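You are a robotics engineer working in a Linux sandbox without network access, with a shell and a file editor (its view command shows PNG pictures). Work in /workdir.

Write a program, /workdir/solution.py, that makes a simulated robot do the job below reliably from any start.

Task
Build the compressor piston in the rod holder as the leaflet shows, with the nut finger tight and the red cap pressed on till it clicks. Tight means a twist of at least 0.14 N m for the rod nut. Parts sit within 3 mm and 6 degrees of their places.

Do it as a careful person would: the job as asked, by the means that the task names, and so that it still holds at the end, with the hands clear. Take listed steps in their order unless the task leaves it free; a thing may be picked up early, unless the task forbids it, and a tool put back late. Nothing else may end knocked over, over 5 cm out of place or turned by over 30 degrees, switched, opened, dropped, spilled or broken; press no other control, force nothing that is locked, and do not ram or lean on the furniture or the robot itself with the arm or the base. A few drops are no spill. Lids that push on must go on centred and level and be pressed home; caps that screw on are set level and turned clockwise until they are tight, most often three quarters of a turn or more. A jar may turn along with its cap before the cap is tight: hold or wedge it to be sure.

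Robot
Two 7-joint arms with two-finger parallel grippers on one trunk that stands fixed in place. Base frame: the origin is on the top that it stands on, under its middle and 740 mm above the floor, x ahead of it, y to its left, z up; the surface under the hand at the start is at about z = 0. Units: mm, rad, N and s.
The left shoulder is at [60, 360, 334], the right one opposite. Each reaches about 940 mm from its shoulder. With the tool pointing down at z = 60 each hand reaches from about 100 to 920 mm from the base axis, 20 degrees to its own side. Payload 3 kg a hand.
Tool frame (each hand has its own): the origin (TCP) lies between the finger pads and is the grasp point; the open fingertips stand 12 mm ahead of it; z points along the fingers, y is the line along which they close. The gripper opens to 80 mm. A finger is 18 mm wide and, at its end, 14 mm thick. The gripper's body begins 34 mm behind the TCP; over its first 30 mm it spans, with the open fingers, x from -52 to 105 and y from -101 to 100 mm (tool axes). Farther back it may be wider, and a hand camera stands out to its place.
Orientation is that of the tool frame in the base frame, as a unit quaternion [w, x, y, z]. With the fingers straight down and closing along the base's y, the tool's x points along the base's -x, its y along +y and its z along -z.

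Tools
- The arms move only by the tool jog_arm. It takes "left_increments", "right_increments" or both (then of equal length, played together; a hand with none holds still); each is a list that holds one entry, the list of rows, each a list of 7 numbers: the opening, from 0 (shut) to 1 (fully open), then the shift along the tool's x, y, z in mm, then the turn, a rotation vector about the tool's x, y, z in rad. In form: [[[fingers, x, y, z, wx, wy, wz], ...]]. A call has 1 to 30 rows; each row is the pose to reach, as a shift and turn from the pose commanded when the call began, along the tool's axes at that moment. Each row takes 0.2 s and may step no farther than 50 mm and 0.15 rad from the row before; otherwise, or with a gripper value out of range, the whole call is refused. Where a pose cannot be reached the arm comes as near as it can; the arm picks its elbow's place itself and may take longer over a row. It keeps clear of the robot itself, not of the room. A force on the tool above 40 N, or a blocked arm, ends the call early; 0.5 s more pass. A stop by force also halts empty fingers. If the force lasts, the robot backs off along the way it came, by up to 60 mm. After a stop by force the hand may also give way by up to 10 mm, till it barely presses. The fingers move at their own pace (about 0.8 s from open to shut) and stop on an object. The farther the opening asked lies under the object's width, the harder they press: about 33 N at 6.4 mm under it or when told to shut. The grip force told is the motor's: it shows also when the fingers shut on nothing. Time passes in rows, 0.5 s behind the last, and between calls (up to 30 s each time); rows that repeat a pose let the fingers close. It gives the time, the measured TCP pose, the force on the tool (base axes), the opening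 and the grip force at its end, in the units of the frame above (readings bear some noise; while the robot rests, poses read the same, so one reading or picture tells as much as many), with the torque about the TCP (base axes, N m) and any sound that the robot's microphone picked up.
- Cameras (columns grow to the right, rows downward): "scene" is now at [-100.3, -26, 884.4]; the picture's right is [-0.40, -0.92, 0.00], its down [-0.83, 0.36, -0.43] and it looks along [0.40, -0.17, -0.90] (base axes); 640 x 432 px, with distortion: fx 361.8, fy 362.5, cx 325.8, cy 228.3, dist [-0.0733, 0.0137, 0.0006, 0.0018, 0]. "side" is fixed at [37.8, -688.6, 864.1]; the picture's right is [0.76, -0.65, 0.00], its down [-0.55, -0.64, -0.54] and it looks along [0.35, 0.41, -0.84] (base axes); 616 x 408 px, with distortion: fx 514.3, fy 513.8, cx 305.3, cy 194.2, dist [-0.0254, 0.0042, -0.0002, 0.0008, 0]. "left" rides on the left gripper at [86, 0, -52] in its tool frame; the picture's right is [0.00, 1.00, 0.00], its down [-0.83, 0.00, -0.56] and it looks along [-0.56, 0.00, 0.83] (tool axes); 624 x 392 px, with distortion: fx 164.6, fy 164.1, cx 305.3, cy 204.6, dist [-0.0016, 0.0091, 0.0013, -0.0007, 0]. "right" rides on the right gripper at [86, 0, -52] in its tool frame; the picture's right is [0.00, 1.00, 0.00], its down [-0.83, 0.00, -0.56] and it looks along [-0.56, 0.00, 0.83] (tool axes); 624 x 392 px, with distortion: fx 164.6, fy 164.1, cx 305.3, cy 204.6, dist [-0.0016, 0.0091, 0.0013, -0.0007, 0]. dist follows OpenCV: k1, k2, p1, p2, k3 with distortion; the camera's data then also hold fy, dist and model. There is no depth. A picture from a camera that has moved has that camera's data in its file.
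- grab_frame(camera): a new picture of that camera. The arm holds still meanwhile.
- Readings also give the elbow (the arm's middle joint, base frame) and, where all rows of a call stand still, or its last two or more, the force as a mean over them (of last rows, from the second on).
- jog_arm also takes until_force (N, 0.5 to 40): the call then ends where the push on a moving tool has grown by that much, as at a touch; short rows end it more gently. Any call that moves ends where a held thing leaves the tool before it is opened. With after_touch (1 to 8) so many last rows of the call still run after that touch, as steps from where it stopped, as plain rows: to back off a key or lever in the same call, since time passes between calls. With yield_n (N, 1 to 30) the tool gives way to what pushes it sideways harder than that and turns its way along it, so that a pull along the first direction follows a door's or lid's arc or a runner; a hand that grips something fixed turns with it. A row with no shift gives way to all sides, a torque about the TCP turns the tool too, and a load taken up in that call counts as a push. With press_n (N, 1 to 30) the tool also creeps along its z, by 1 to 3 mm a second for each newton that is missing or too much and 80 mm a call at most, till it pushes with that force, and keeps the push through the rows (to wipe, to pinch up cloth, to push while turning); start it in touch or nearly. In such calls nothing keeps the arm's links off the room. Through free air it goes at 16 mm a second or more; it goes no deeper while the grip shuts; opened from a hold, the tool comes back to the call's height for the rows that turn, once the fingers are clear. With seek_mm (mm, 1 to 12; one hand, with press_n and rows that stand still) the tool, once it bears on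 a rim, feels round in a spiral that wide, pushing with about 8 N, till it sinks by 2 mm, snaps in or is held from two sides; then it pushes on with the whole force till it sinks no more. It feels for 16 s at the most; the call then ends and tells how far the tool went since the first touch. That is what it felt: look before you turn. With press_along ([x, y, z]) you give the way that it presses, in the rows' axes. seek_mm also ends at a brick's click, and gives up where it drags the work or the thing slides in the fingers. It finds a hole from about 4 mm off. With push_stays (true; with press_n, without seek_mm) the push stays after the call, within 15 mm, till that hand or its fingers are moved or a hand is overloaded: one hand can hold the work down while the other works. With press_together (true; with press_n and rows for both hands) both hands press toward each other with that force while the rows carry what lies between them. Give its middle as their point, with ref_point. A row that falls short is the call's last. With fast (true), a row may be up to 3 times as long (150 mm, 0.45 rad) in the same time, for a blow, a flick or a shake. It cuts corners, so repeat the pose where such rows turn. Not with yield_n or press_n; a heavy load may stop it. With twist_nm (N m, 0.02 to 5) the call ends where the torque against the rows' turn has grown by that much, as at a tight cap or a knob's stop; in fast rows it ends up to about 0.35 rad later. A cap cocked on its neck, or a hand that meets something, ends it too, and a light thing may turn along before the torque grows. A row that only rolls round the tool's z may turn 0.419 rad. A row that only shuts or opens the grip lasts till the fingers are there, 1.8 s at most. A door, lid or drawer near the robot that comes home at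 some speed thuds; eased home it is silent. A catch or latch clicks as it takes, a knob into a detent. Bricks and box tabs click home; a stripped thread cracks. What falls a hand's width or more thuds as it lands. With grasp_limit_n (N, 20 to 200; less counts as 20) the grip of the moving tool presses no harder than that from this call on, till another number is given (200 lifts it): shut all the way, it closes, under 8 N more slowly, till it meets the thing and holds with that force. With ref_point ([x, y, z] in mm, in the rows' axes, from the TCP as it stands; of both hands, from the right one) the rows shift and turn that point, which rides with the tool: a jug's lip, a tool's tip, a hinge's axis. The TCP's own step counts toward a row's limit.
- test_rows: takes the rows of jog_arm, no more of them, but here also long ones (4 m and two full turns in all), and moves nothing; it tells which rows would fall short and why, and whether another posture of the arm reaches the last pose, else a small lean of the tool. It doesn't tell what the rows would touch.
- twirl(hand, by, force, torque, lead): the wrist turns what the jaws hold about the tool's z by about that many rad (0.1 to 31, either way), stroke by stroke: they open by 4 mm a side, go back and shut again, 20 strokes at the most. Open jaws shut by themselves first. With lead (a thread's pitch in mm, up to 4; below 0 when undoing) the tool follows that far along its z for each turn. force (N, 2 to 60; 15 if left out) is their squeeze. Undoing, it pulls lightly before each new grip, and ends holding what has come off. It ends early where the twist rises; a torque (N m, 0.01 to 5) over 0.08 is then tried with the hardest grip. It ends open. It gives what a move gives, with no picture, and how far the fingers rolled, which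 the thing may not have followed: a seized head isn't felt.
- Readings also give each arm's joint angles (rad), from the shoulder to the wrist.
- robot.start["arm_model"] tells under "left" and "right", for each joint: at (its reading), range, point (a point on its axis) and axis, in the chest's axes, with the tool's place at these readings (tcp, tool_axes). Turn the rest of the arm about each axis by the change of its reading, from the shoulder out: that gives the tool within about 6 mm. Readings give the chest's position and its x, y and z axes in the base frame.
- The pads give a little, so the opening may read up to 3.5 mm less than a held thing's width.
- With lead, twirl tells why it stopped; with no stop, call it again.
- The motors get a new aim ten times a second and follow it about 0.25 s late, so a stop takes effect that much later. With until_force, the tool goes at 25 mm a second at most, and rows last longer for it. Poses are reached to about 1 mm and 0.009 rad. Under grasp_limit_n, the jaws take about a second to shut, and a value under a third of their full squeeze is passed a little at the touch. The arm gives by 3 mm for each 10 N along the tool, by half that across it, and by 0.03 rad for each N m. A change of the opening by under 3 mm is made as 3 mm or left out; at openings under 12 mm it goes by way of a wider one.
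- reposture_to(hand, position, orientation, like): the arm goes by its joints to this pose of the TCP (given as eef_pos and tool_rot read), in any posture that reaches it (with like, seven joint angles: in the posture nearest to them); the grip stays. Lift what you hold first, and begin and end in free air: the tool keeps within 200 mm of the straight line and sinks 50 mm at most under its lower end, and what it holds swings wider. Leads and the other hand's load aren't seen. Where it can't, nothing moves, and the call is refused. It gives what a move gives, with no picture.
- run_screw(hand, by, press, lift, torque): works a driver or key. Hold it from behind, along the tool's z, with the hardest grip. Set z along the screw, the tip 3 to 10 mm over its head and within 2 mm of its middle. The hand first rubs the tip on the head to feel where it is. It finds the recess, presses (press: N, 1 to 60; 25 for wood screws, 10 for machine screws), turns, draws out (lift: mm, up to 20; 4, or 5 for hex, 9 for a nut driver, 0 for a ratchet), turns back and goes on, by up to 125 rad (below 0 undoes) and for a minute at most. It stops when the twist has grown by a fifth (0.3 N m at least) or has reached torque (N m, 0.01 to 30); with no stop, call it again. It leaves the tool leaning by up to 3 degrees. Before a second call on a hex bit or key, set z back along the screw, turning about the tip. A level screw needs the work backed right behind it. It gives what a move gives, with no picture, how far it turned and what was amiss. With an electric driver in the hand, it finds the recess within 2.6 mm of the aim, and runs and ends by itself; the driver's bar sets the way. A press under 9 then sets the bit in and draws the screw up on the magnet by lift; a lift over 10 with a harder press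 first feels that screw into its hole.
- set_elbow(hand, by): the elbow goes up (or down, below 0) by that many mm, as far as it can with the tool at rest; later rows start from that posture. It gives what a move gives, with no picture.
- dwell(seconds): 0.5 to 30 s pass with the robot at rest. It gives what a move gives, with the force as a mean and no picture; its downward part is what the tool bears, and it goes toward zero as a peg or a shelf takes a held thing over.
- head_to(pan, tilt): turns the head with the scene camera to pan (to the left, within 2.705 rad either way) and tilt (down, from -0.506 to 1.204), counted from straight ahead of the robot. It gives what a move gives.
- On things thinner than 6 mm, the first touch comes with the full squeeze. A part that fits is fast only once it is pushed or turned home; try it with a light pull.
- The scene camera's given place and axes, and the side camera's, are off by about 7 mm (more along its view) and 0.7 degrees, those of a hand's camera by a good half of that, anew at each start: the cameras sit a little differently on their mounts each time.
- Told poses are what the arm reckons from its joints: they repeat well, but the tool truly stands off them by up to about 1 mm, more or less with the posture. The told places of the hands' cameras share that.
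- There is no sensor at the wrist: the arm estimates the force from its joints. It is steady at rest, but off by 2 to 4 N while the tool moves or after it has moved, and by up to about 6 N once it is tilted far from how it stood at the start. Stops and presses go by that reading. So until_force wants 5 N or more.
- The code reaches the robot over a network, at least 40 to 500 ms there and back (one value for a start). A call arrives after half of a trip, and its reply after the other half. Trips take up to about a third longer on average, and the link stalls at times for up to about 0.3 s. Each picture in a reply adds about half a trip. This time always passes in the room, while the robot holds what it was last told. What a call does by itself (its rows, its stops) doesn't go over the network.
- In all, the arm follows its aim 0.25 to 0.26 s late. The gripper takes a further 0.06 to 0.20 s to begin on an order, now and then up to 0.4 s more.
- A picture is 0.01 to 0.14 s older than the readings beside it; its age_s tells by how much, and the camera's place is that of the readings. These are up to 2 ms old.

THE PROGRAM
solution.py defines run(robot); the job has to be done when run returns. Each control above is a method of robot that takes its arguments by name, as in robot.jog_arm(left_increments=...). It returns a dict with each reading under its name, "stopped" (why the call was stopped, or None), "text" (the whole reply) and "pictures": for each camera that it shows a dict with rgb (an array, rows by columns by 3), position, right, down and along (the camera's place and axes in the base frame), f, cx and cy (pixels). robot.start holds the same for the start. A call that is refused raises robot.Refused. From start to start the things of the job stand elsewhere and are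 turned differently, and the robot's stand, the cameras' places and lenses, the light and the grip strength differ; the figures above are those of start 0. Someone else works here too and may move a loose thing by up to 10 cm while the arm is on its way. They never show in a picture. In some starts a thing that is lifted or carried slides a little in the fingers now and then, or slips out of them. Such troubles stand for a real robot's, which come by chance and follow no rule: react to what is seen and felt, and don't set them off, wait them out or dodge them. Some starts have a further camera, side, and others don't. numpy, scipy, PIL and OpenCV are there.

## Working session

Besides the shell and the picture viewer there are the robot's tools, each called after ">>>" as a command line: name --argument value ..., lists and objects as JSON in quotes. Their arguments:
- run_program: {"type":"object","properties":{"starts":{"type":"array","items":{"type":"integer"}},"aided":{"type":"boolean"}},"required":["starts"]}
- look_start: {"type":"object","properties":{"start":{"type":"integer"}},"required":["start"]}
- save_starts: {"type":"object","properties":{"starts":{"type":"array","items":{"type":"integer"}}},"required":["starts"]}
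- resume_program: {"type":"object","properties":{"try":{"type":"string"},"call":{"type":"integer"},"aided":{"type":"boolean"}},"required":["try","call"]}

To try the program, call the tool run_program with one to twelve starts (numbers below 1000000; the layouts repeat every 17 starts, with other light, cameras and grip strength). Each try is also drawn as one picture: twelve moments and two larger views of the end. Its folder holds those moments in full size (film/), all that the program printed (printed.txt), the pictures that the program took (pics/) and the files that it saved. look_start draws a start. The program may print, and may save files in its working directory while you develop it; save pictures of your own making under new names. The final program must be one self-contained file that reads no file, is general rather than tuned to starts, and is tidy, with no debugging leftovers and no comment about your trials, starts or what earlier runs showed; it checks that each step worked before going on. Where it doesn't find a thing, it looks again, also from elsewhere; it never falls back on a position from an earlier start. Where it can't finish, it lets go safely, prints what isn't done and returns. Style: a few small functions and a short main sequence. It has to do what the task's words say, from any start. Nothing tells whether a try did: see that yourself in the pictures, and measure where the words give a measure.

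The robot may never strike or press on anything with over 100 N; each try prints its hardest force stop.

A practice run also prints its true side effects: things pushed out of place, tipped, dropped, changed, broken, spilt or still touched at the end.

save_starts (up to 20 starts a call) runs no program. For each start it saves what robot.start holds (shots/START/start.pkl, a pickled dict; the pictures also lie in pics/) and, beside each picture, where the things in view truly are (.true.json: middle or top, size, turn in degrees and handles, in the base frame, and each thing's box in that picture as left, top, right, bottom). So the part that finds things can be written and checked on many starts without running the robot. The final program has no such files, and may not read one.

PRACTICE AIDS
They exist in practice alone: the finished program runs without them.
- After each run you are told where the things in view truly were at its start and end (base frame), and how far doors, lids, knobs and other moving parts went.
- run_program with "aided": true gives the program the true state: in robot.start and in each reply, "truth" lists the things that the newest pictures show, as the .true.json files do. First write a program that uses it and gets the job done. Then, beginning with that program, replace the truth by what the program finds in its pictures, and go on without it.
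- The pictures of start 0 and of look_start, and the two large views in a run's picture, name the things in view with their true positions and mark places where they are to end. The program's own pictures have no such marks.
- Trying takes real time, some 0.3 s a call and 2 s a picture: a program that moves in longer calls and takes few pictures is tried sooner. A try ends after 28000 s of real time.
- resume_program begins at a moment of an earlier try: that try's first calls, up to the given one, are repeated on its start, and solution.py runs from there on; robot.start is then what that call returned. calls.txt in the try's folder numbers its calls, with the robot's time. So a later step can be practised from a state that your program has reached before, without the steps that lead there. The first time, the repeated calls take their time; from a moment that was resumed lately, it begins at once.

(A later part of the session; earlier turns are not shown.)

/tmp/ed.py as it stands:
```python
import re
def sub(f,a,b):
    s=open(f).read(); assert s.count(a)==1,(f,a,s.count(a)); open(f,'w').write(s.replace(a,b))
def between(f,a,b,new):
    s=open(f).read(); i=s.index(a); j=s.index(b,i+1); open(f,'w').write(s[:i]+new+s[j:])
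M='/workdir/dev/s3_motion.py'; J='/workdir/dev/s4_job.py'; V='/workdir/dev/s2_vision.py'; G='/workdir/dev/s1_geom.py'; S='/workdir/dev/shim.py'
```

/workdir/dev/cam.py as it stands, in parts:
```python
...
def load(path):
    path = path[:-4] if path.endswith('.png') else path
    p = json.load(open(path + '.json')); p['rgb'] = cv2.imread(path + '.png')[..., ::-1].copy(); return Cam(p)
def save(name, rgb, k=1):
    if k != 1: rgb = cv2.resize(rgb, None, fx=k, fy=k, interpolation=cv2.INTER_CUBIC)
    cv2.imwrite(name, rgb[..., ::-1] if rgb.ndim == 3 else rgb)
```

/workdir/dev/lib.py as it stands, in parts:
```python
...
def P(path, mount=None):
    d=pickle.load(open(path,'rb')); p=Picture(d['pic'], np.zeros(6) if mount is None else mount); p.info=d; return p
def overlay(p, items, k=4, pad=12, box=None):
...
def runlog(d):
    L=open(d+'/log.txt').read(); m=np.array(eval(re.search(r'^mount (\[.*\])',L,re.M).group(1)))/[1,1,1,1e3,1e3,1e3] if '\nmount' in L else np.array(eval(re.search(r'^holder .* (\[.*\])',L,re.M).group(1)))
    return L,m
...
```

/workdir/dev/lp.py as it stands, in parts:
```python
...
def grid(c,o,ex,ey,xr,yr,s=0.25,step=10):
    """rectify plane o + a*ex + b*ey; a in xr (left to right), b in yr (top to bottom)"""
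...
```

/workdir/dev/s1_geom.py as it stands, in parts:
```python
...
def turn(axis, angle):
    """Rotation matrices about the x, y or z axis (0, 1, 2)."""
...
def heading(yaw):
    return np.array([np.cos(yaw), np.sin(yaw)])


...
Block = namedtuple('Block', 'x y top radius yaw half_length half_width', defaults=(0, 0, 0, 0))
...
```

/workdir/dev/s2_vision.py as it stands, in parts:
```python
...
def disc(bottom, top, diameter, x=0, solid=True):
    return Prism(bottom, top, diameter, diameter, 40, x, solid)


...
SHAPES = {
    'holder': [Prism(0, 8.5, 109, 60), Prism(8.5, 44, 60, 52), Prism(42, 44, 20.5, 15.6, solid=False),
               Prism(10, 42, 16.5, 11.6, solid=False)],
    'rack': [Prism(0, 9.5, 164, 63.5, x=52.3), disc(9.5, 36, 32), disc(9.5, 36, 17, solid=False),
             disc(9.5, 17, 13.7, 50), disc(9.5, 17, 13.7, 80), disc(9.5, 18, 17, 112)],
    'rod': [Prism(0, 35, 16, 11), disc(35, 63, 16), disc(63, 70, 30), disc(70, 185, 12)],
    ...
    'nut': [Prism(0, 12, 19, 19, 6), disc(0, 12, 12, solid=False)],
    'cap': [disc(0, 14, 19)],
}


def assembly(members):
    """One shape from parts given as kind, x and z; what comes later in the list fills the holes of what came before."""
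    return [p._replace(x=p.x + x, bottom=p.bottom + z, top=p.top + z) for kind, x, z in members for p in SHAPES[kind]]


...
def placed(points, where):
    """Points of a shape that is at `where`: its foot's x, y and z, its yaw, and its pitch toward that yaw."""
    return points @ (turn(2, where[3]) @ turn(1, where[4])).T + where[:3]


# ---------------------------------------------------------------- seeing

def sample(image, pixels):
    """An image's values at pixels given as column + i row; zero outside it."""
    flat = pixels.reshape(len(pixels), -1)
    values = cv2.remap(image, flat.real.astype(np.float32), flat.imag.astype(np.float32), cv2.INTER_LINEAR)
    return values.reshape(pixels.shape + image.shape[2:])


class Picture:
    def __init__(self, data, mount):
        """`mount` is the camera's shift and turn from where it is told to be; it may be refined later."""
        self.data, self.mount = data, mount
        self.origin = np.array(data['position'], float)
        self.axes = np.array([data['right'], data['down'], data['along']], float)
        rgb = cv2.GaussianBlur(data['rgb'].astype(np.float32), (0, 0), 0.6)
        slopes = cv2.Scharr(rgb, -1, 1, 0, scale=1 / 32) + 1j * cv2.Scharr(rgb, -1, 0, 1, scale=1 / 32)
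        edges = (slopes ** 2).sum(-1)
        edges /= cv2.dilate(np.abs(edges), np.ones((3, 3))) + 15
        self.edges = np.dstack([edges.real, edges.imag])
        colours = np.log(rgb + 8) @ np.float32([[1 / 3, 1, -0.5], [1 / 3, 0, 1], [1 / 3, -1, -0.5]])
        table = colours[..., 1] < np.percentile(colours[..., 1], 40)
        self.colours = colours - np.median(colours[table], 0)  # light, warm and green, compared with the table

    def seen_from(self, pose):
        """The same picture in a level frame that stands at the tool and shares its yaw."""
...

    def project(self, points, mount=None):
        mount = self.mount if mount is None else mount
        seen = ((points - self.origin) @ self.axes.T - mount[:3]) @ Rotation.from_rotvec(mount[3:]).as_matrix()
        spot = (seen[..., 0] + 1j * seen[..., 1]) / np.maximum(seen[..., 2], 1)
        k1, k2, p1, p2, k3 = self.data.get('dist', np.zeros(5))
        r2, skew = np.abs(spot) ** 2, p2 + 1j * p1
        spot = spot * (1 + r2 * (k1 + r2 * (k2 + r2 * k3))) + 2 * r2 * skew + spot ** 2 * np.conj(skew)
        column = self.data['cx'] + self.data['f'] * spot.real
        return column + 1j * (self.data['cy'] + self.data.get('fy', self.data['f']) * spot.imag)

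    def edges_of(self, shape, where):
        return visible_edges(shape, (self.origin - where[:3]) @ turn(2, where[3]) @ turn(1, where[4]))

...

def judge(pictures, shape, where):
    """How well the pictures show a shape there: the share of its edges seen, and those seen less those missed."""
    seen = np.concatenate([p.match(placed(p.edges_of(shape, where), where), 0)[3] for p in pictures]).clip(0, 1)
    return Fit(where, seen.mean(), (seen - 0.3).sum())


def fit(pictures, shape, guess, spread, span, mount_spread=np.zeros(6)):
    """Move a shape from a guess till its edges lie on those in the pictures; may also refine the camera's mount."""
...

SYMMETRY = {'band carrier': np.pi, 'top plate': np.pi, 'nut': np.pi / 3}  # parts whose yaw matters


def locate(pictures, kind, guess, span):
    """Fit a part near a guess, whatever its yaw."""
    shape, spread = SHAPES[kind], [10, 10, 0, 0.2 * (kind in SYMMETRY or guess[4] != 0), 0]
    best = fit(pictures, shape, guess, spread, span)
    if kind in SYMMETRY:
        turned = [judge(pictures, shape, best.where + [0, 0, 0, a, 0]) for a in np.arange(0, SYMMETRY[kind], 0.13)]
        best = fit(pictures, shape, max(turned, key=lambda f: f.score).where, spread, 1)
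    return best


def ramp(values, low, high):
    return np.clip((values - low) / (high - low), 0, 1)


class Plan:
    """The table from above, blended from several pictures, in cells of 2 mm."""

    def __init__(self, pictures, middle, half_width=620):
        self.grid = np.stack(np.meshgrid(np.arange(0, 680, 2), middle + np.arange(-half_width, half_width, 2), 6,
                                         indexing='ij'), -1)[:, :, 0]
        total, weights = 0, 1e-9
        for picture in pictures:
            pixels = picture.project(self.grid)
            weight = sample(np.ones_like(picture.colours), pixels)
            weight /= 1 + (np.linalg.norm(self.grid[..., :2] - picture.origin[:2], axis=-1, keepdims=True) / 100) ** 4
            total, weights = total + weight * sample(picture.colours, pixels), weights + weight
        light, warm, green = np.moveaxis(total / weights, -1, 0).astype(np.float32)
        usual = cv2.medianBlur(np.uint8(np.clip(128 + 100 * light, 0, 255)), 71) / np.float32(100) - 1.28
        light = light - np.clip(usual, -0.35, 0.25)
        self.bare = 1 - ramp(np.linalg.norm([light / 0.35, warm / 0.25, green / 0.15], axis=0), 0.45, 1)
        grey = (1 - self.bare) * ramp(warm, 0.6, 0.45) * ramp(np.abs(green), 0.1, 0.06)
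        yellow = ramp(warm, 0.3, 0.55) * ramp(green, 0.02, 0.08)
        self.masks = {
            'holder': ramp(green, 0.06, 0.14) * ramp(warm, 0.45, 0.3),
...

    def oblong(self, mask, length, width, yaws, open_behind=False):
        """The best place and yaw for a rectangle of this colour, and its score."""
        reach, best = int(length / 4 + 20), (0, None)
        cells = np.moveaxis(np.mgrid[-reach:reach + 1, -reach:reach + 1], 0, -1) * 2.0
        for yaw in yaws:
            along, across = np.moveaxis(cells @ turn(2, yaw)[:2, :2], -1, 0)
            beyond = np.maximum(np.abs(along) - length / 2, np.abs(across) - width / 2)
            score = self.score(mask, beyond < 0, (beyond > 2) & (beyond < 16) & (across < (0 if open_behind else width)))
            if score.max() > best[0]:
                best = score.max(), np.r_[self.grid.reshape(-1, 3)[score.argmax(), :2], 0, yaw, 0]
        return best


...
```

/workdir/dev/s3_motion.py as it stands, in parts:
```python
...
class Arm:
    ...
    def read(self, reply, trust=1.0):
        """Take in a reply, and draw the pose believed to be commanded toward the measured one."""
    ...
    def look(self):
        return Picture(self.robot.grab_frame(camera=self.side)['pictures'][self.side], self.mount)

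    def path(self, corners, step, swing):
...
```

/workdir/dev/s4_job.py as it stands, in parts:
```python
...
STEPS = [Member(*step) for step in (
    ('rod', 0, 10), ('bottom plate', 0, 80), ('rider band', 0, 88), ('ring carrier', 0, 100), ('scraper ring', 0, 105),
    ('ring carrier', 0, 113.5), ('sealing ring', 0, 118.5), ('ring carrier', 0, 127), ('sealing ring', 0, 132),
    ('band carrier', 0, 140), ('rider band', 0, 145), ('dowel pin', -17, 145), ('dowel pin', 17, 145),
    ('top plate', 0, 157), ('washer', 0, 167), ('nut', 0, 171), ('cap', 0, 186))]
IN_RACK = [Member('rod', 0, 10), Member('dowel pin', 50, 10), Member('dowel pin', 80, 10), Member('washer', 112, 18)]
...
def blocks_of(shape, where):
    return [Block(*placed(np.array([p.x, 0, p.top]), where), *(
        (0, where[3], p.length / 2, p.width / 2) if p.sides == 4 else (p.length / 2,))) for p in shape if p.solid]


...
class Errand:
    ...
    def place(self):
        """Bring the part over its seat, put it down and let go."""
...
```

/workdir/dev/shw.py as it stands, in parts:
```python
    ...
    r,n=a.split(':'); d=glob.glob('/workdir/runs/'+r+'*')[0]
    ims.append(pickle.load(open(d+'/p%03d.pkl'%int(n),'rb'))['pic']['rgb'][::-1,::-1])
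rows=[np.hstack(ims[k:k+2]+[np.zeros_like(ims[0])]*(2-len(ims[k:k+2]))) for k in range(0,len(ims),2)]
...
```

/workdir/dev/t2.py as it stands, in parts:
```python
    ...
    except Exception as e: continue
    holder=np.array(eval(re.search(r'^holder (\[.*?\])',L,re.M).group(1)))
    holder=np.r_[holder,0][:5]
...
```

View /workdir/v/shw.png

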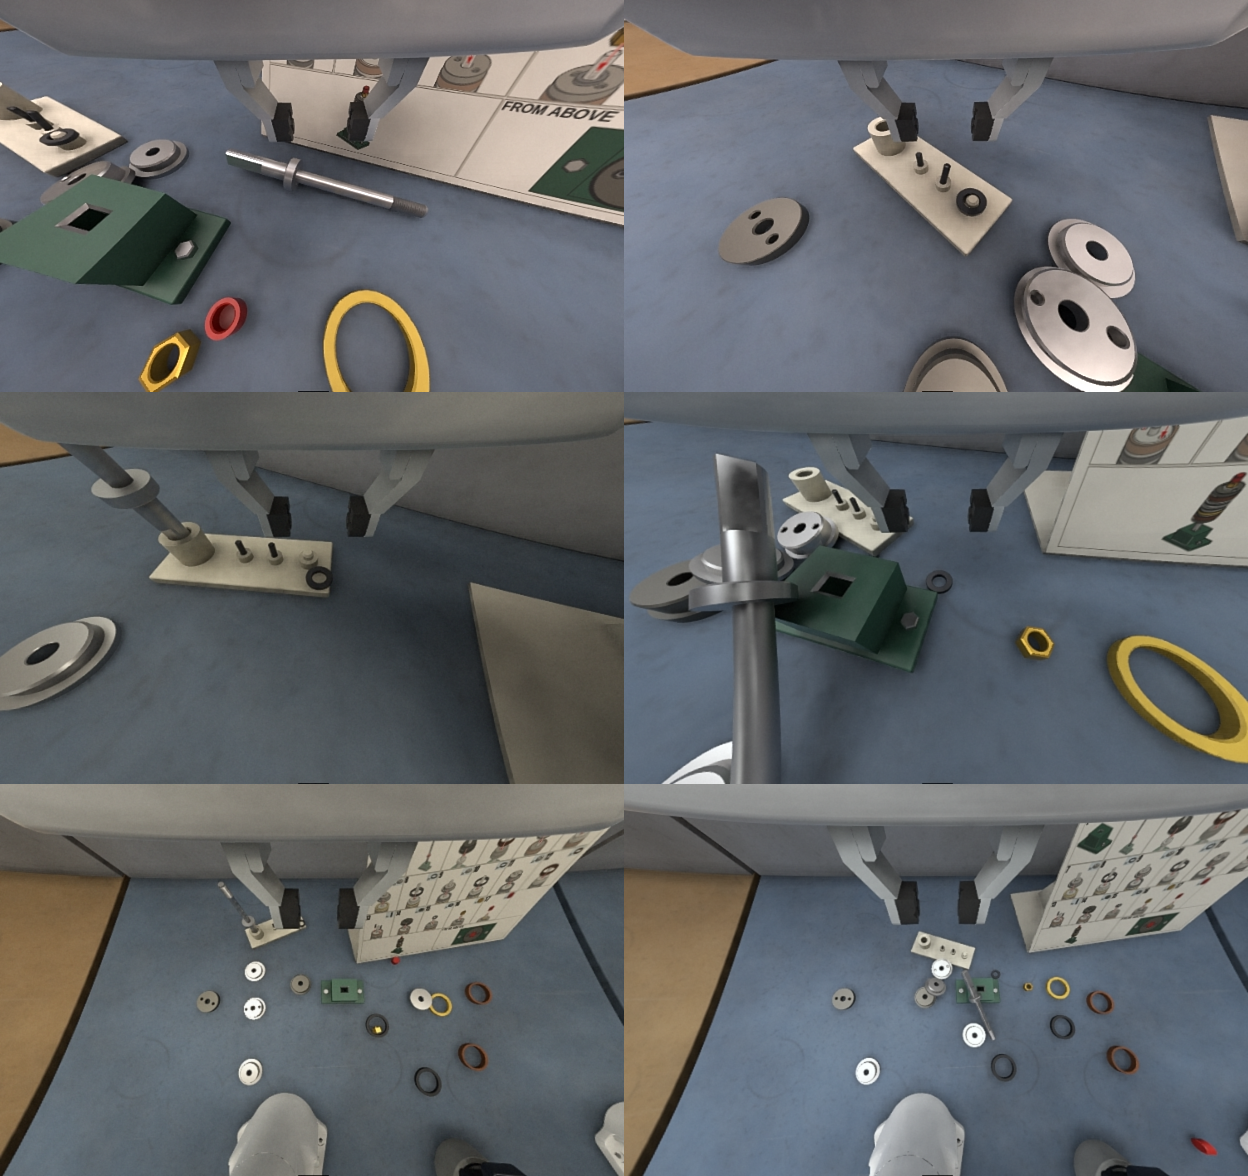

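```bash
cd /workdir; mkdir -p dev/old/v30; cp dev/s[1-4]_*.py dev/shim.py dev/old/v30/; cat > /tmp/e1.py <<'E'
exec(open('/tmp/ed.py').read())
sub(V,"""    'cap': [disc(0, 14, 19)],
}
""","""    'cap': [disc(0, 12.3, 19), disc(12.3, 14, 16.5), disc(0, 9, 12, solid=False)],
}
SYMMETRY = {'band carrier': np.pi, 'top plate': np.pi, 'nut': np.pi / 3}  # parts whose yaw matters
ONE_WAY_UP = ('rod', 'bottom plate', 'ring carrier', 'band carrier', 'cap')


def height_of(kind):
    return max(p.top for p in SHAPES[kind])


def size_of(kind):
    return max(height_of(kind), SHAPES[kind][0].length)
""")
sub(V,"""SYMMETRY = {'band carrier': np.pi, 'top plate': np.pi, 'nut': np.pi / 3}  # parts whose yaw matters


def locate""","def locate")
sub(V,"""    return points @ (turn(2, where[3]) @ turn(1, where[4])).T + where[:3]
""","""    return points @ (turn(2, where[3]) @ turn(1, where[4])).T + where[:3]


def resting(kind, place, yaw, pitch):
    \"\"\"Where a part is whose middle is over a place and whose lowest point is on the table.\"\"\"
    lowest = min(z * np.cos(pitch) - p.length / 2 * abs(np.sin(pitch)) for p in SHAPES[kind] for z in p[:2])
    return np.r_[place[:2] - heading(yaw) * np.sin(pitch) * height_of(kind) / 2, -lowest, yaw, pitch]
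""")
between(V,"class Picture:","class Picture:"[:0]+"    def __init__(self, data, mount)",'''def ramp(values, low, high):
    return np.clip((values - low) / (high - low), 0, 1)


def colour_masks(colours):
    """How well each pixel matches the bare table, the fixtures and each kind of part."""
    light, warm, green = np.moveaxis(colours, -1, 0).astype(np.float32)
    usual = cv2.medianBlur(np.uint8(np.clip(128 + 100 * light, 0, 255)), 71) / np.float32(100) - 1.28
    light = light - np.clip(usual, -0.35, 0.25)
    bare = 1 - ramp(np.linalg.norm([light / 0.35, warm / 0.25, green / 0.15], axis=0), 0.45, 1)
    grey = (1 - bare) * ramp(warm, 0.6, 0.45) * ramp(np.abs(green), 0.1, 0.06)
    yellow = ramp(warm, 0.3, 0.55) * ramp(green, 0.02, 0.08)
    return dict.fromkeys(SHAPES, grey) | {
        'bare': bare, 'grey': grey, 'nut': yellow, 'scraper ring': yellow,
        'holder': ramp(green, 0.06, 0.14) * ramp(warm, 0.45, 0.3),
        'cream': ramp(light, 0, 0.2) * ramp(warm, 0.12, 0.22) * ramp(warm, 0.75, 0.6),
        'cap': ramp(green, -0.12, -0.22),
        'rider band': ramp(warm, 0.2, 0.35) * ramp(green, 0.03, -0.02) * ramp(light, 0.2, 0),
        'sealing ring': ramp(light, -0.15, -0.4) * ramp(warm, 0.3, 0.2)}


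class Picture:
''')
sub(V,"""    def project(self, points, mount=None):""","""    def only(self, kind):
        \"\"\"The same picture with only those edges that border on this part's colour.\"\"\"
        other = copy(self)
        other.edges = self.edges * cv2.dilate(colour_masks(self.colours)[kind], np.ones((5, 5)))[..., None]
        return other

    def past(self, shape, where):
        \"\"\"An image that is zero where this shape hides the table, and one elsewhere.\"\"\"
        clear = np.ones_like(self.colours)
        if shape:
            pixels = self.project(placed(self.edges_of(shape, where), where)).ravel()
            cv2.fillConvexPoly(clear, cv2.convexHull(np.int32(np.c_[pixels.real, pixels.imag])), 0)
        return cv2.erode(clear, np.ones((7, 7)))

    def project(self, points, mount=None):""")
sub(V,"def judge(pictures, shape, where):","def judge(pictures, shape, where, span=0):")
sub(V,"placed(p.edges_of(shape, where), where), 0)[3]","placed(p.edges_of(shape, where), where), span)[3]")
sub(V,"""0.2 * (kind in SYMMETRY or guess[4] != 0), 0]
    best = fit(pictures, shape, guess, spread, span)
    if kind in SYMMETRY:""","""0.2 * (kind in SYMMETRY or guess[4] != 0), 0]
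    best = fit(pictures, shape, guess, spread, span)
    if kind in SYMMETRY and guess[4] == 0:""")
between(V,"def ramp(values, low, high):\n    return np.clip((values - low) / (high - low), 0, 1)\n\n\nclass Plan","    def oblong",'''def locate_stray(pictures, kind, place):
    """Fit a part near a place, however it may have come to rest; level stances are the likelier ones."""
    pictures, shape, fits = [picture.only(kind) for picture in pictures], SHAPES[kind], []
    for step in range(11 if kind in ONE_WAY_UP else 6):
        pitch, level = step * np.pi / 10 + 0.076 * ((kind, step) == ('rod', 5)), step % 5 == 0
        guesses = [resting(kind, place, yaw, pitch) for yaw in np.arange(0, 2 * np.pi, min(0.26, 10 / size_of(kind)))]
        guess = max(guesses, key=lambda where: judge(pictures[:2], shape, where, 12).score)
        found = fit(pictures, shape, guess, [15, 15, 8, 0.3, 0.2 * (not level)], 12)
        fits.append((found.score * (1 + 0.1 * level), found))
    return max(fits, key=lambda pair: pair[0])[1]


class Plan:
    """The table from above, blended from several pictures, in cells of 2 mm; what a tall shape hides is left out."""

    def __init__(self, pictures, middle, shape=(), where=None):
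        self.grid = np.stack(np.meshgrid(np.arange(0, 680, 2), middle + np.arange(-620, 620, 2), 6, indexing='ij'), -1)[:, :, 0]
        total, weights = 0, 1e-9
        for picture in pictures:
            pixels = picture.project(self.grid)
            weight = sample(picture.past(shape, where), pixels)
            weight /= 1 + (np.linalg.norm(self.grid[..., :2] - picture.origin[:2], axis=-1, keepdims=True) / 100) ** 4
            total, weights = total + weight * sample(picture.colours, pixels), weights + weight
        self.colours = total / weights
        self.masks = colour_masks(self.colours)

    def score(self, mask, inside, outside):
        """For each cell, how well the mask fills one footprint round it and bare table another."""
        filled, bare = (cv2.filter2D(self.masks[name], -1, np.float32(kernel / kernel.sum()), borderType=cv2.BORDER_CONSTANT)
                        for name, kernel in ((mask, inside), ('bare', outside)))
        return filled * bare

    def peaks(self, score, least):
        peaks = (score == cv2.dilate(score, np.ones((17, 17)))) & (score > least)
        return [self.grid[i, j, :2] for i, j in np.argwhere(peaks)[np.argsort(-score[peaks])]]

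    def rounds(self, mask, hole, radius):
        """The places of all round things of this colour and size, best first."""
        r = np.hypot(*np.mgrid[-50:51:2, -50:51:2])
        return self.peaks(self.score(mask, (r >= hole) & (r <= radius), (r < hole - 8) * 3 | (np.abs(r - radius - 10) < 5)), 0.7)

    def changes(self, earlier, kind):
        """The places at which something of this part's colour has turned up since an earlier plan, best first."""
        near = np.ones((3, 3))
        beyond = np.maximum(self.colours - cv2.dilate(earlier.colours, near), cv2.erode(earlier.colours, near) - self.colours)
        changed = ramp((beyond / [0.35, 0.25, 0.15]).max(-1), 0.25, 0.7) * self.masks[kind]
        self.changed = changed
        return self.peaks(cv2.GaussianBlur(changed, (0, 0), min(size_of(kind) / 5, 16)), 0.03)

''')
E
python /tmp/e1.py; cat > dev/t6.py <<'E'
from lib import *
from PIL import Image
import sys
note=lambda *a:None
exec(open('/workdir/dev/s4_job.py').read())
def plans(run,ns,nb):
    d='runs/'+run; L,m=runlog(d); first=[int(x) for x in re.findall(r'^(\d+) PIC .*survey/overview',L,re.M)][-3:]
    h=np.array(eval(re.search(r'^holder (\[.*?\])',L,re.M).group(1))); mid=round(h[1])
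    a=Plan([P(d+'/p%03d.pkl'%n,m) for n in first],mid); pics=[P(d+'/p%03d.pkl'%n,m) for n in ns]
    return a,Plan(pics,mid,assembly(STEPS[:nb]),h),pics
ims=[]
for run,ns,nb,kinds in (('030_start99',(560,563,566),12,['dowel pin']),('030_start99',(584,587,590),12,['dowel pin']),('030_start99',(608,611,614),12,['dowel pin']),('030_start85',(177,180,183),0,['rod']),('030_start60',(654,657,660),13,['top plate']),('030_start94',(413,416,419),5,['ring carrier']),
   ('029_start70',(170,173,176),0,['washer','nut','cap','ring carrier']),('029_start75',(176,179,182),0,['washer','nut','cap','rod'])):
    a,b,pics=plans(run,ns,nb); print(run,pics[1].origin)
    for k in kinds: c=b.changes(a,k); print('  ',k,len(c),[x.tolist() for x in c[:7]])
    b.changes(a,kinds[0]); ims.append(np.uint8(np.dstack([b.changed*255,(1-b.masks['bare'])*90,(1-b.masks['bare'])*90]))[::-1,::-1])
Image.fromarray(np.vstack([np.hstack(ims[k:k+2]) for k in range(0,len(ims),2)])).save('v/a.png')
E
dev/py dev/t6.py
```

```text
030_start99 [ 299.3 -102.4  429.7]
   dowel pin 45 [[676, -610], [678, -610], [678, -612], [678, -288], [640, -406], [678, -420], [592, 132]]
030_start99 [ 379.2 -242.3  429.8]
   dowel pin 48 [[676, -610], [678, -610], [674, -610], [678, -14], [678, -248], [678, -462], [678, -218]]
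030_start99 [ 339.4 -172.3  429.7]
   dowel pin 23 [[678, -604], [678, -404], [632, -356], [678, -346], [630, -390], [634, 70], [678, 106]]
030_start85 [ 378.5 -268.3  429.8]
   rod 8 [[678, -453], [678, -243], [678, -61], [678, -619], [410, -229], [508, -467], [540, 55]]
030_start60 [339.3 224.8 428.9]
   top plate 11 [[678, -217], [678, -147], [678, 581], [678, -3], [678, 73], [646, 123], [338, 399]]
030_start94 [300.1 295.7 429.4]
   ring carrier 18 [[678, -231], [632, 635], [0, -309], [630, -39], [0, 401], [430, 217], [678, 1]]
029_start70 [299.8 281.7 429.2]
   washer 43 [[678, -243], [588, 575], [612, -221], [678, 155], [570, -15], [0, -21], [678, 389]]
   nut 7 [[266, 141], [632, -133], [590, -89], [618, 77], [572, -165], [566, 71], [322, -51]]
   cap 3 [[444, 71], [646, -221], [522, -147]]
   ring carrier 16 [[678, -241], [596, 585], [678, 389], [678, 155], [660, -17], [0, -7], [586, -15]]
029_start75 [301.  311.7 429.6]
   washer 43 [[678, -205], [602, 615], [582, 23], [678, 431], [0, 397], [628, 425], [0, -21]]
   nut 9 [[368, 89], [658, -287], [616, -231], [650, -83], [660, -179], [502, 359], [596, -69]]
   cap 3 [[52, -193], [678, -377], [542, -261]]
   rod 11 [[678, -195], [634, 635], [678, 427], [678, 13], [636, 209], [0, 377], [0, -323]]
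```

View /workdir/v/a.png

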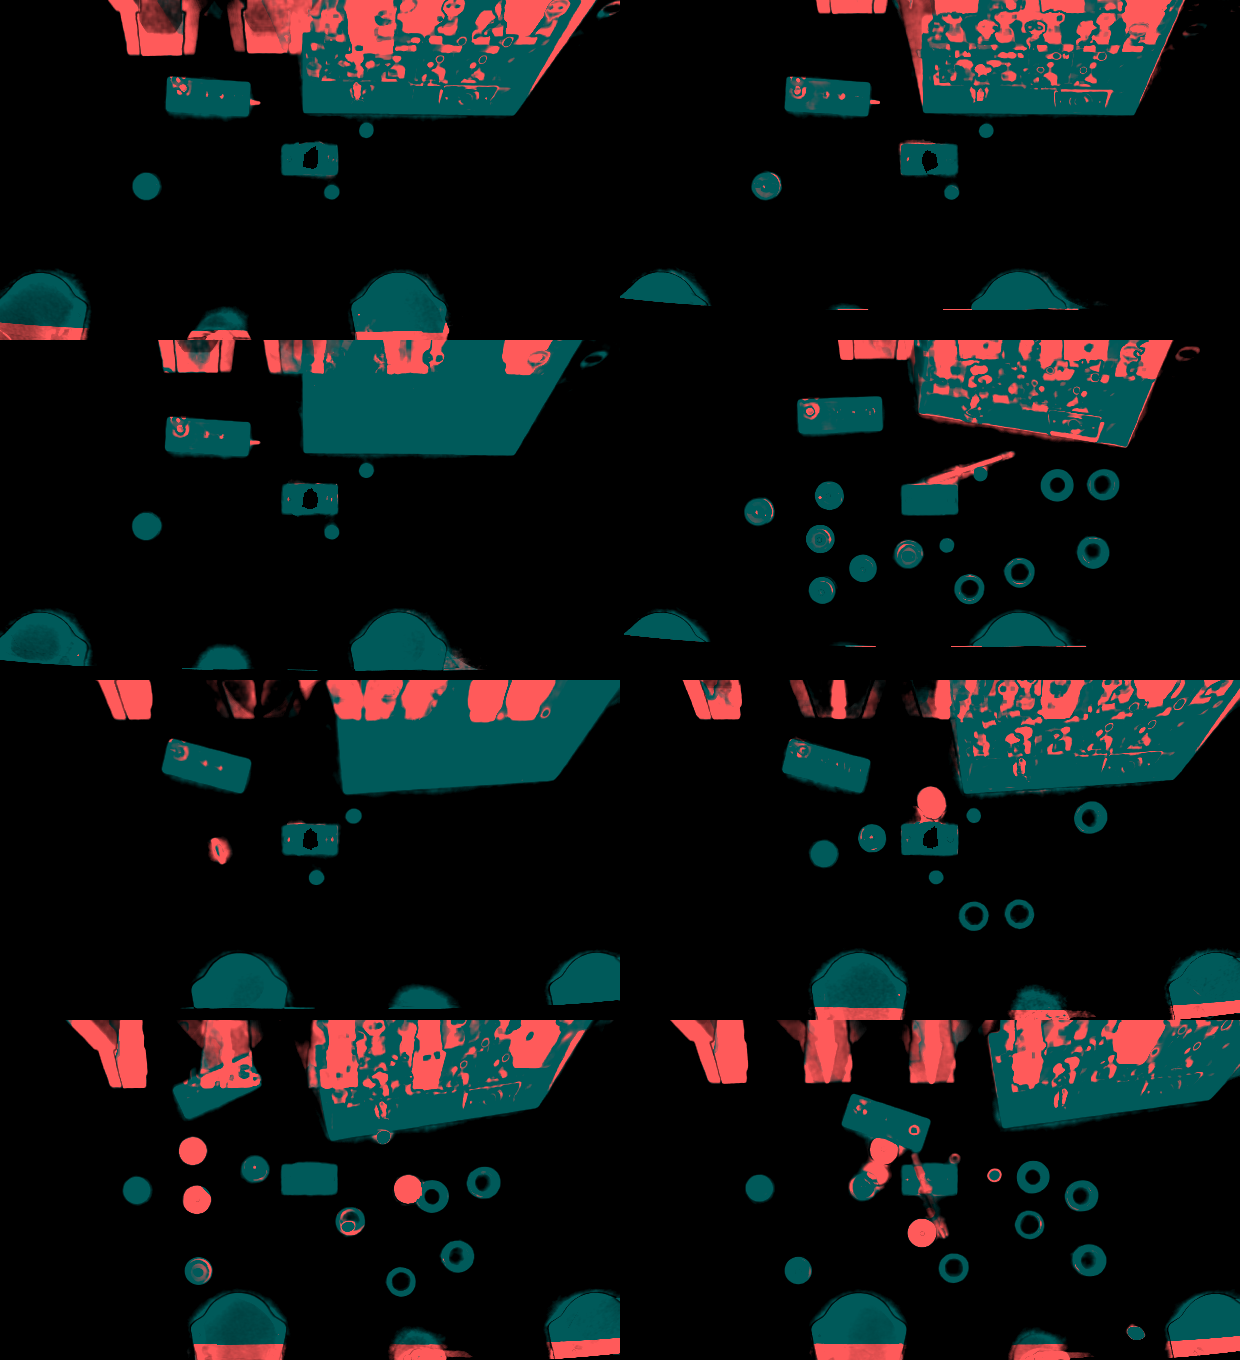

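```bash
cd /workdir; cat > /tmp/e1.py <<'E'
exec(open('/tmp/ed.py').read())
between(V,"    def past(self, shape, where):","    def project(self",'''    def past(self, blocks):
        """An image that is one where the table can be seen past the fingers and these blocks, and zero elsewhere."""
        clear = self.clear.copy()
        for block in blocks:
            pixels = self.project(corners_of(block))
            cv2.fillConvexPoly(clear, cv2.convexHull(np.int32(np.c_[pixels.real, pixels.imag])), 0)
        return cv2.erode(clear, np.ones((5, 5)))[..., None].repeat(3, -1)

''')
sub(V,"r2, skew = np.abs(spot) ** 2, p2 + 1j * p1","r2, skew = np.minimum(np.abs(spot) ** 2, 6), p2 + 1j * p1")
sub(V,"""  # light, warm and green, compared with the table
""","""  # light, warm and green, compared with the table
        self.clear = np.ones(rgb.shape[:2], np.float32)
""")
sub(V,"what a tall shape hides is left out.","what the blocks hide is left out.")
sub(V,"def __init__(self, pictures, middle, shape=(), where=None):","def __init__(self, pictures, middle, blocks=()):")
sub(V,"picture.past(shape, where)","picture.past(blocks)")
s=open(G).read().rstrip('\n')+'''


def corners_of(block):
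    ways = heading((np.arange(16) + 0.5) * np.pi / 8).T
    rim = (np.sign(ways) * [block.half_length, block.half_width] + block.radius * ways) @ turn(2, block.yaw)[:2, :2].T
    return np.array([(block.x + x, block.y + y, z) for x, y in rim for z in (0, block.top)])


'''
open(G,'w').write(s)
sub(M,"""        return Picture(self.robot.grab_frame(camera=self.side)['pictures'][self.side], self.mount)
""","""        picture = Picture(self.robot.grab_frame(camera=self.side)['pictures'][self.side], self.mount)
        column, row = int(picture.data['cx']), int(picture.data['cy'])
        picture.clear[row + 42:, column - 100:column + 100] = 0  # the fingers
        return picture
""")
sub('/workdir/dev/lib.py',"p.info=d; return p","p.info=d; c,r=int(p.data['cx']),int(p.data['cy']); p.clear[r+42:,c-100:c+100]=0; return p")
sub('/workdir/dev/t6.py',"    return a,Plan(pics,mid,assembly(STEPS[:nb]),h),pics","""    leaflet=np.array(eval(re.search(r'^fixtures.* (\\[.*?\\])$',L,re.M).group(1))); behind = heading(leaflet[3] + np.pi / 2)
    B=[Block(*(leaflet[:2] + behind * (d + 85)), (d + 25) * 1.8, 0, leaflet[3], 215, 105) for d in range(0, 150, 25)]
    return a,Plan(pics,mid,B+blocks_of(assembly(STEPS[:nb]),h)),pics""")
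sub('/workdir/dev/t6.py',"c=b.changes(a,k);","c=[x for x in b.changes(a,k) if x[0]>100];")
E
python /tmp/e1.py; dev/py dev/t6.py; python - <<'E'
import pickle,glob
for f in sorted(glob.glob('/workdir/runs/030*/start.pkl')):
    p=pickle.load(open(f,'rb'))['pictures']['left']; print(p['rgb'].shape,p['f'],p['cx'],p['cy'],p.get('dist'))
E
```

```text
030_start99 [ 299.3 -102.4  429.7]
   dowel pin 7 [[504, 76], [474, -70], [518, 110], [486, -4], [490, 24], [326, -220], [362, -226]]
030_start99 [ 379.2 -242.3  429.8]
   dowel pin 9 [[496, 80], [574, -144], [574, -668], [474, -70], [486, -6], [394, -158], [490, 26]]
030_start99 [ 339.4 -172.3  429.7]
   dowel pin 9 [[500, 76], [474, -70], [490, 26], [486, -4], [392, -158], [360, -224], [360, -138]]
030_start85 [ 378.5 -268.3  429.8]
   rod 5 [[410, -229], [580, -665], [582, -147], [538, 55], [260, -131]]
030_start60 [339.3 224.8 428.9]
   top plate 4 [[338, 399], [546, 175], [536, 471], [390, 243]]
030_start94 [300.1 295.7 429.4]
   ring carrier 3 [[430, 215], [656, 189], [536, 505]]
029_start70 [299.8 281.7 429.2]
   washer 13 [[340, 21], [416, 453], [318, 445], [568, 527], [548, 487], [182, 425], [256, 133]]
   nut 4 [[266, 141], [566, 387], [554, 417], [322, -51]]
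   cap 0 []
   ring carrier 8 [[340, 21], [416, 453], [318, 445], [568, 525], [558, 395], [266, 139], [180, 429]]
029_start75 [301.  311.7 429.6]
   washer 13 [[414, 311], [254, 233], [382, 323], [346, 229], [460, 249], [504, 355], [346, 375]]
   nut 3 [[368, 89], [502, 359], [458, 247]]
   cap 0 []
   rod 3 [[400, 315], [256, 229], [370, 91]]
(392, 624, 3) 164.6 305.3 204.6 [-0.0016  0.0091  0.0013 -0.0007  0.    ]
(392, 624, 3) 164.6 305.3 204.6 [-0.0016  0.0091  0.0013 -0.0007  0.    ]
(392, 624, 3) 164.6 305.3 204.6 [-0.0016  0.0091  0.0013 -0.0007  0.    ]
(392, 624, 3) 164.6 305.3 204.6 [-0.0016  0.0091  0.0013 -0.0007  0.    ]
(392, 624, 3) 164.6 305.3 204.6 [-0.0016  0.0091  0.0013 -0.0007  0.    ]
(392, 624, 3) 164.6 305.3 204.6 [-0.0016  0.0091  0.0013 -0.0007  0.    ]
(392, 624, 3) 164.6 305.3 204.6 [-0.0016  0.0091  0.0013 -0.0007  0.    ]
(392, 624, 3) 164.6 305.3 204.6 [-0.0016  0.0091  0.0013 -0.0007  0.    ]
(392, 624, 3) 164.6 305.3 204.6 [-0.0016  0.0091  0.0013 -0.0007  0.    ]
(392, 624, 3) 164.6 305.3 204.6 [-0.0016  0.0091  0.0013 -0.0007  0.    ]
(392, 624, 3) 164.6 305.3 204.6 [-0.0016  0.0091  0.0013 -0.0007  0.    ]
(392, 624, 3) 164.6 305.3 204.6 [-0.0016  0.0091  0.0013 -0.0007  0.    ]
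```

View /workdir/v/a.png

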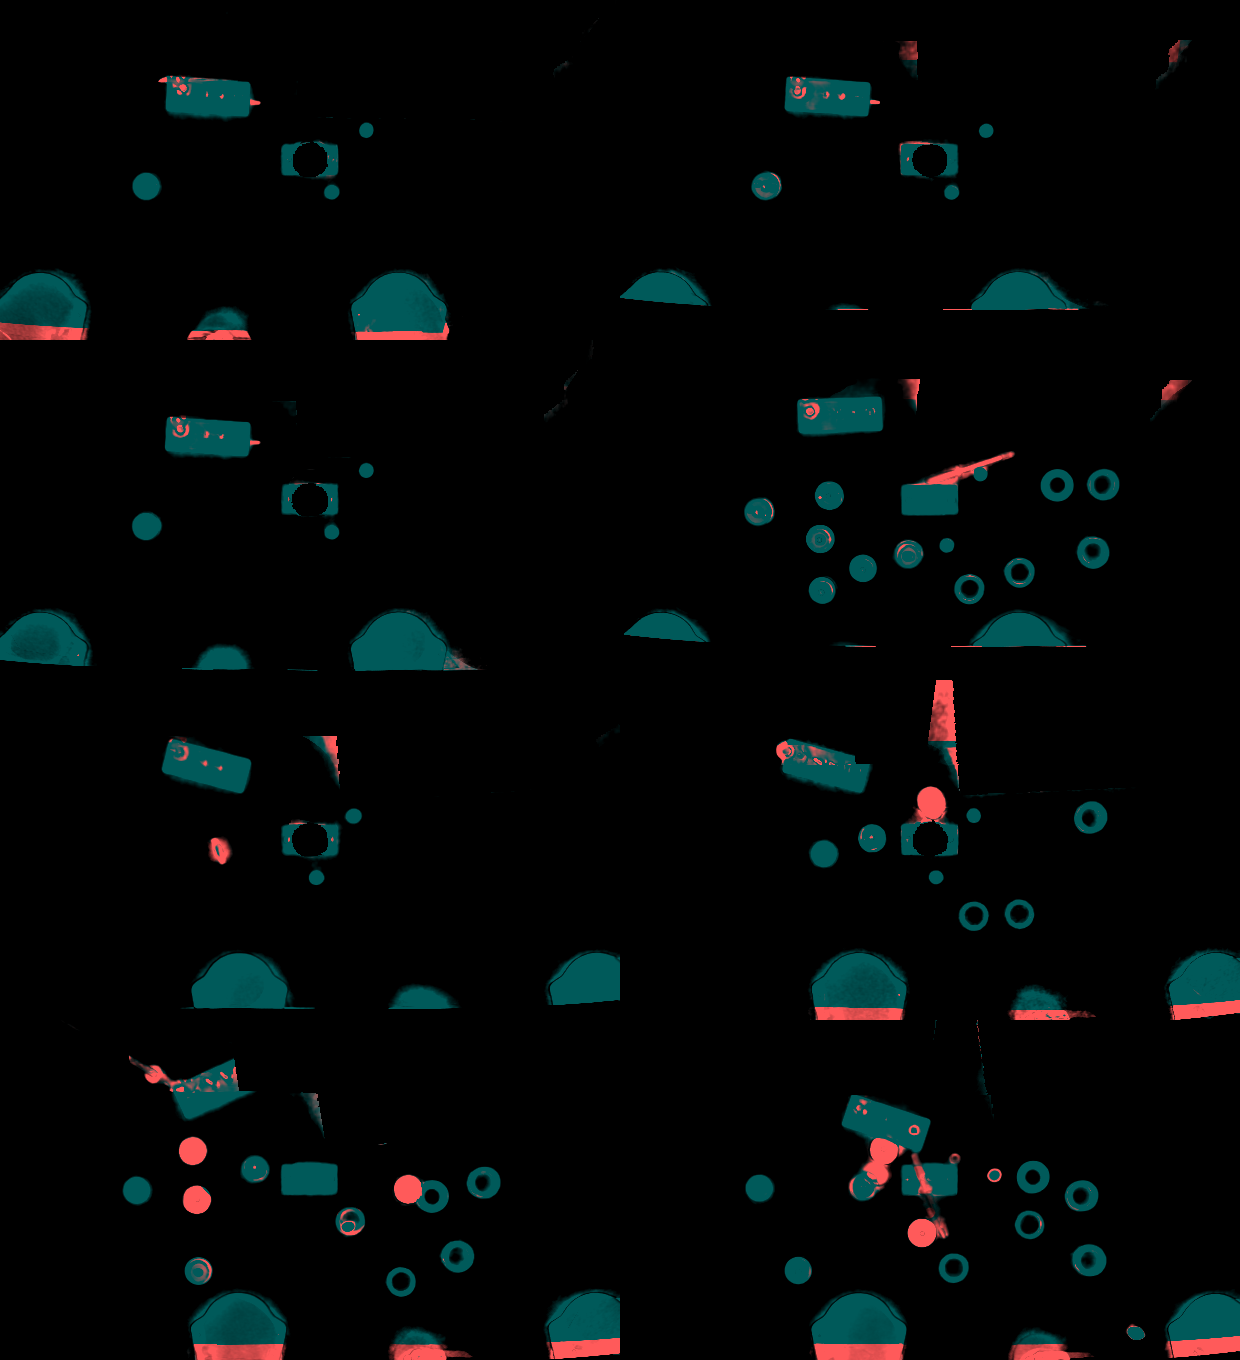

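```bash
cd /workdir; ls dev dev/old; wc -l dev/s*.py; cat dev/s1_geom.py
```

```text
dev:
base.py
cam.py
dims.py
ds.py
e1.py
e2.py
e2lib.py
e3.py
e3lib.py
fake.py
kin.py
lg
lib.py
log.py
lp.py
mk
old
plan.py
py
s1_geom.py
s2_vision.py
s3_motion.py
s4_job.py
shim.py
shw.py
slips.py
surv.py
t1.py
t2.py
t3.py
t4.py
t5.py
t6.py
tr.py
truths.py
why.py
x1.py
x2.py
x3.py

dev/old:
s1_geom.py
s2_vision.py
s3_motion.py
s4_job.py
solution_x3.py
v30
   82 dev/s1_geom.py
  312 dev/s2_vision.py
  229 dev/s3_motion.py
  437 dev/s4_job.py
   39 dev/shim.py
   10 dev/shw.py
   10 dev/slips.py
    9 dev/surv.py
 1128 total
"""Builds the compressor piston in its rod holder, with one arm and that arm's camera.

Lengths are mm and angles rad, in the base frame unless said otherwise. A pose is
(x, y, z, yaw, lean): the tool's place, and its wrist leaning by `lean` toward `yaw`.
Discs are held at a slant, so that the rod can pass through them and clear the hand.
"""
from collections import namedtuple
from contextlib import suppress
from copy import copy

import cv2
import numpy as np
from scipy.optimize import least_squares
from scipy.spatial.transform import Rotation


class Trouble(Exception):
    """A step could not be done."""


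class NoWay(Trouble):
    """The arm cannot get there."""


# ---------------------------------------------------------------- geometry

def turn(axis, angle):
    """Rotation matrices about the x, y or z axis (0, 1, 2)."""
    angle = np.asarray(angle, float)
    i, j = (axis + 1) % 3, (axis + 2) % 3
    matrix = np.zeros(angle.shape + (3, 3))
    matrix[..., axis, axis] = 1
    matrix[..., i, i] = matrix[..., j, j] = np.cos(angle)
    matrix[..., j, i], matrix[..., i, j] = np.sin(angle), -np.sin(angle)
    return matrix


def attitude(yaw, lean):
    return turn(2, yaw) @ turn(1, np.asarray(lean) + np.pi)


def wrap(angle, period=2 * np.pi):
    return (angle + period / 2) % period - period / 2


def heading(yaw):
    return np.array([np.cos(yaw), np.sin(yaw)])


def pose_at(place, z, yaw, lean=0.0, point=(0, 0, 0)):
    """The pose that brings a point of the tool frame to a place and height."""
    return np.r_[np.r_[place[:2], z] - attitude(yaw, lean) @ point, yaw, lean]


def back_off(pose, distance):
    """A pose shifted toward the wrist, from which the camera sees past the fingers."""
    return pose + np.r_[distance * heading(pose[3]), 0, 0, 0]


def at_height(pose, z):
    pose = np.array(pose, float)
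    pose[..., 2] = z
    return pose


# An obstacle is an upright prism on the table: a rectangle, grown by a radius.
Block = namedtuple('Block', 'x y top radius yaw half_length half_width', defaults=(0, 0, 0, 0))


def distance_to(block, points):
    local = (points - [block.x, block.y, block.top]) @ turn(2, block.yaw)
    beside = np.maximum(np.abs(local[..., :2]) - [block.half_length, block.half_width], 0)
    beside = np.maximum(np.linalg.norm(beside, axis=-1) - block.radius, 0)
    return np.hypot(beside, np.maximum(local[..., 2], 0))


def corners_of(block):
    ways = heading((np.arange(16) + 0.5) * np.pi / 8).T
    rim = (np.sign(ways) * [block.half_length, block.half_width] + block.radius * ways) @ turn(2, block.yaw)[:2, :2].T
    return np.array([(block.x + x, block.y + y, z) for x, y in rim for z in (0, block.top)])
```

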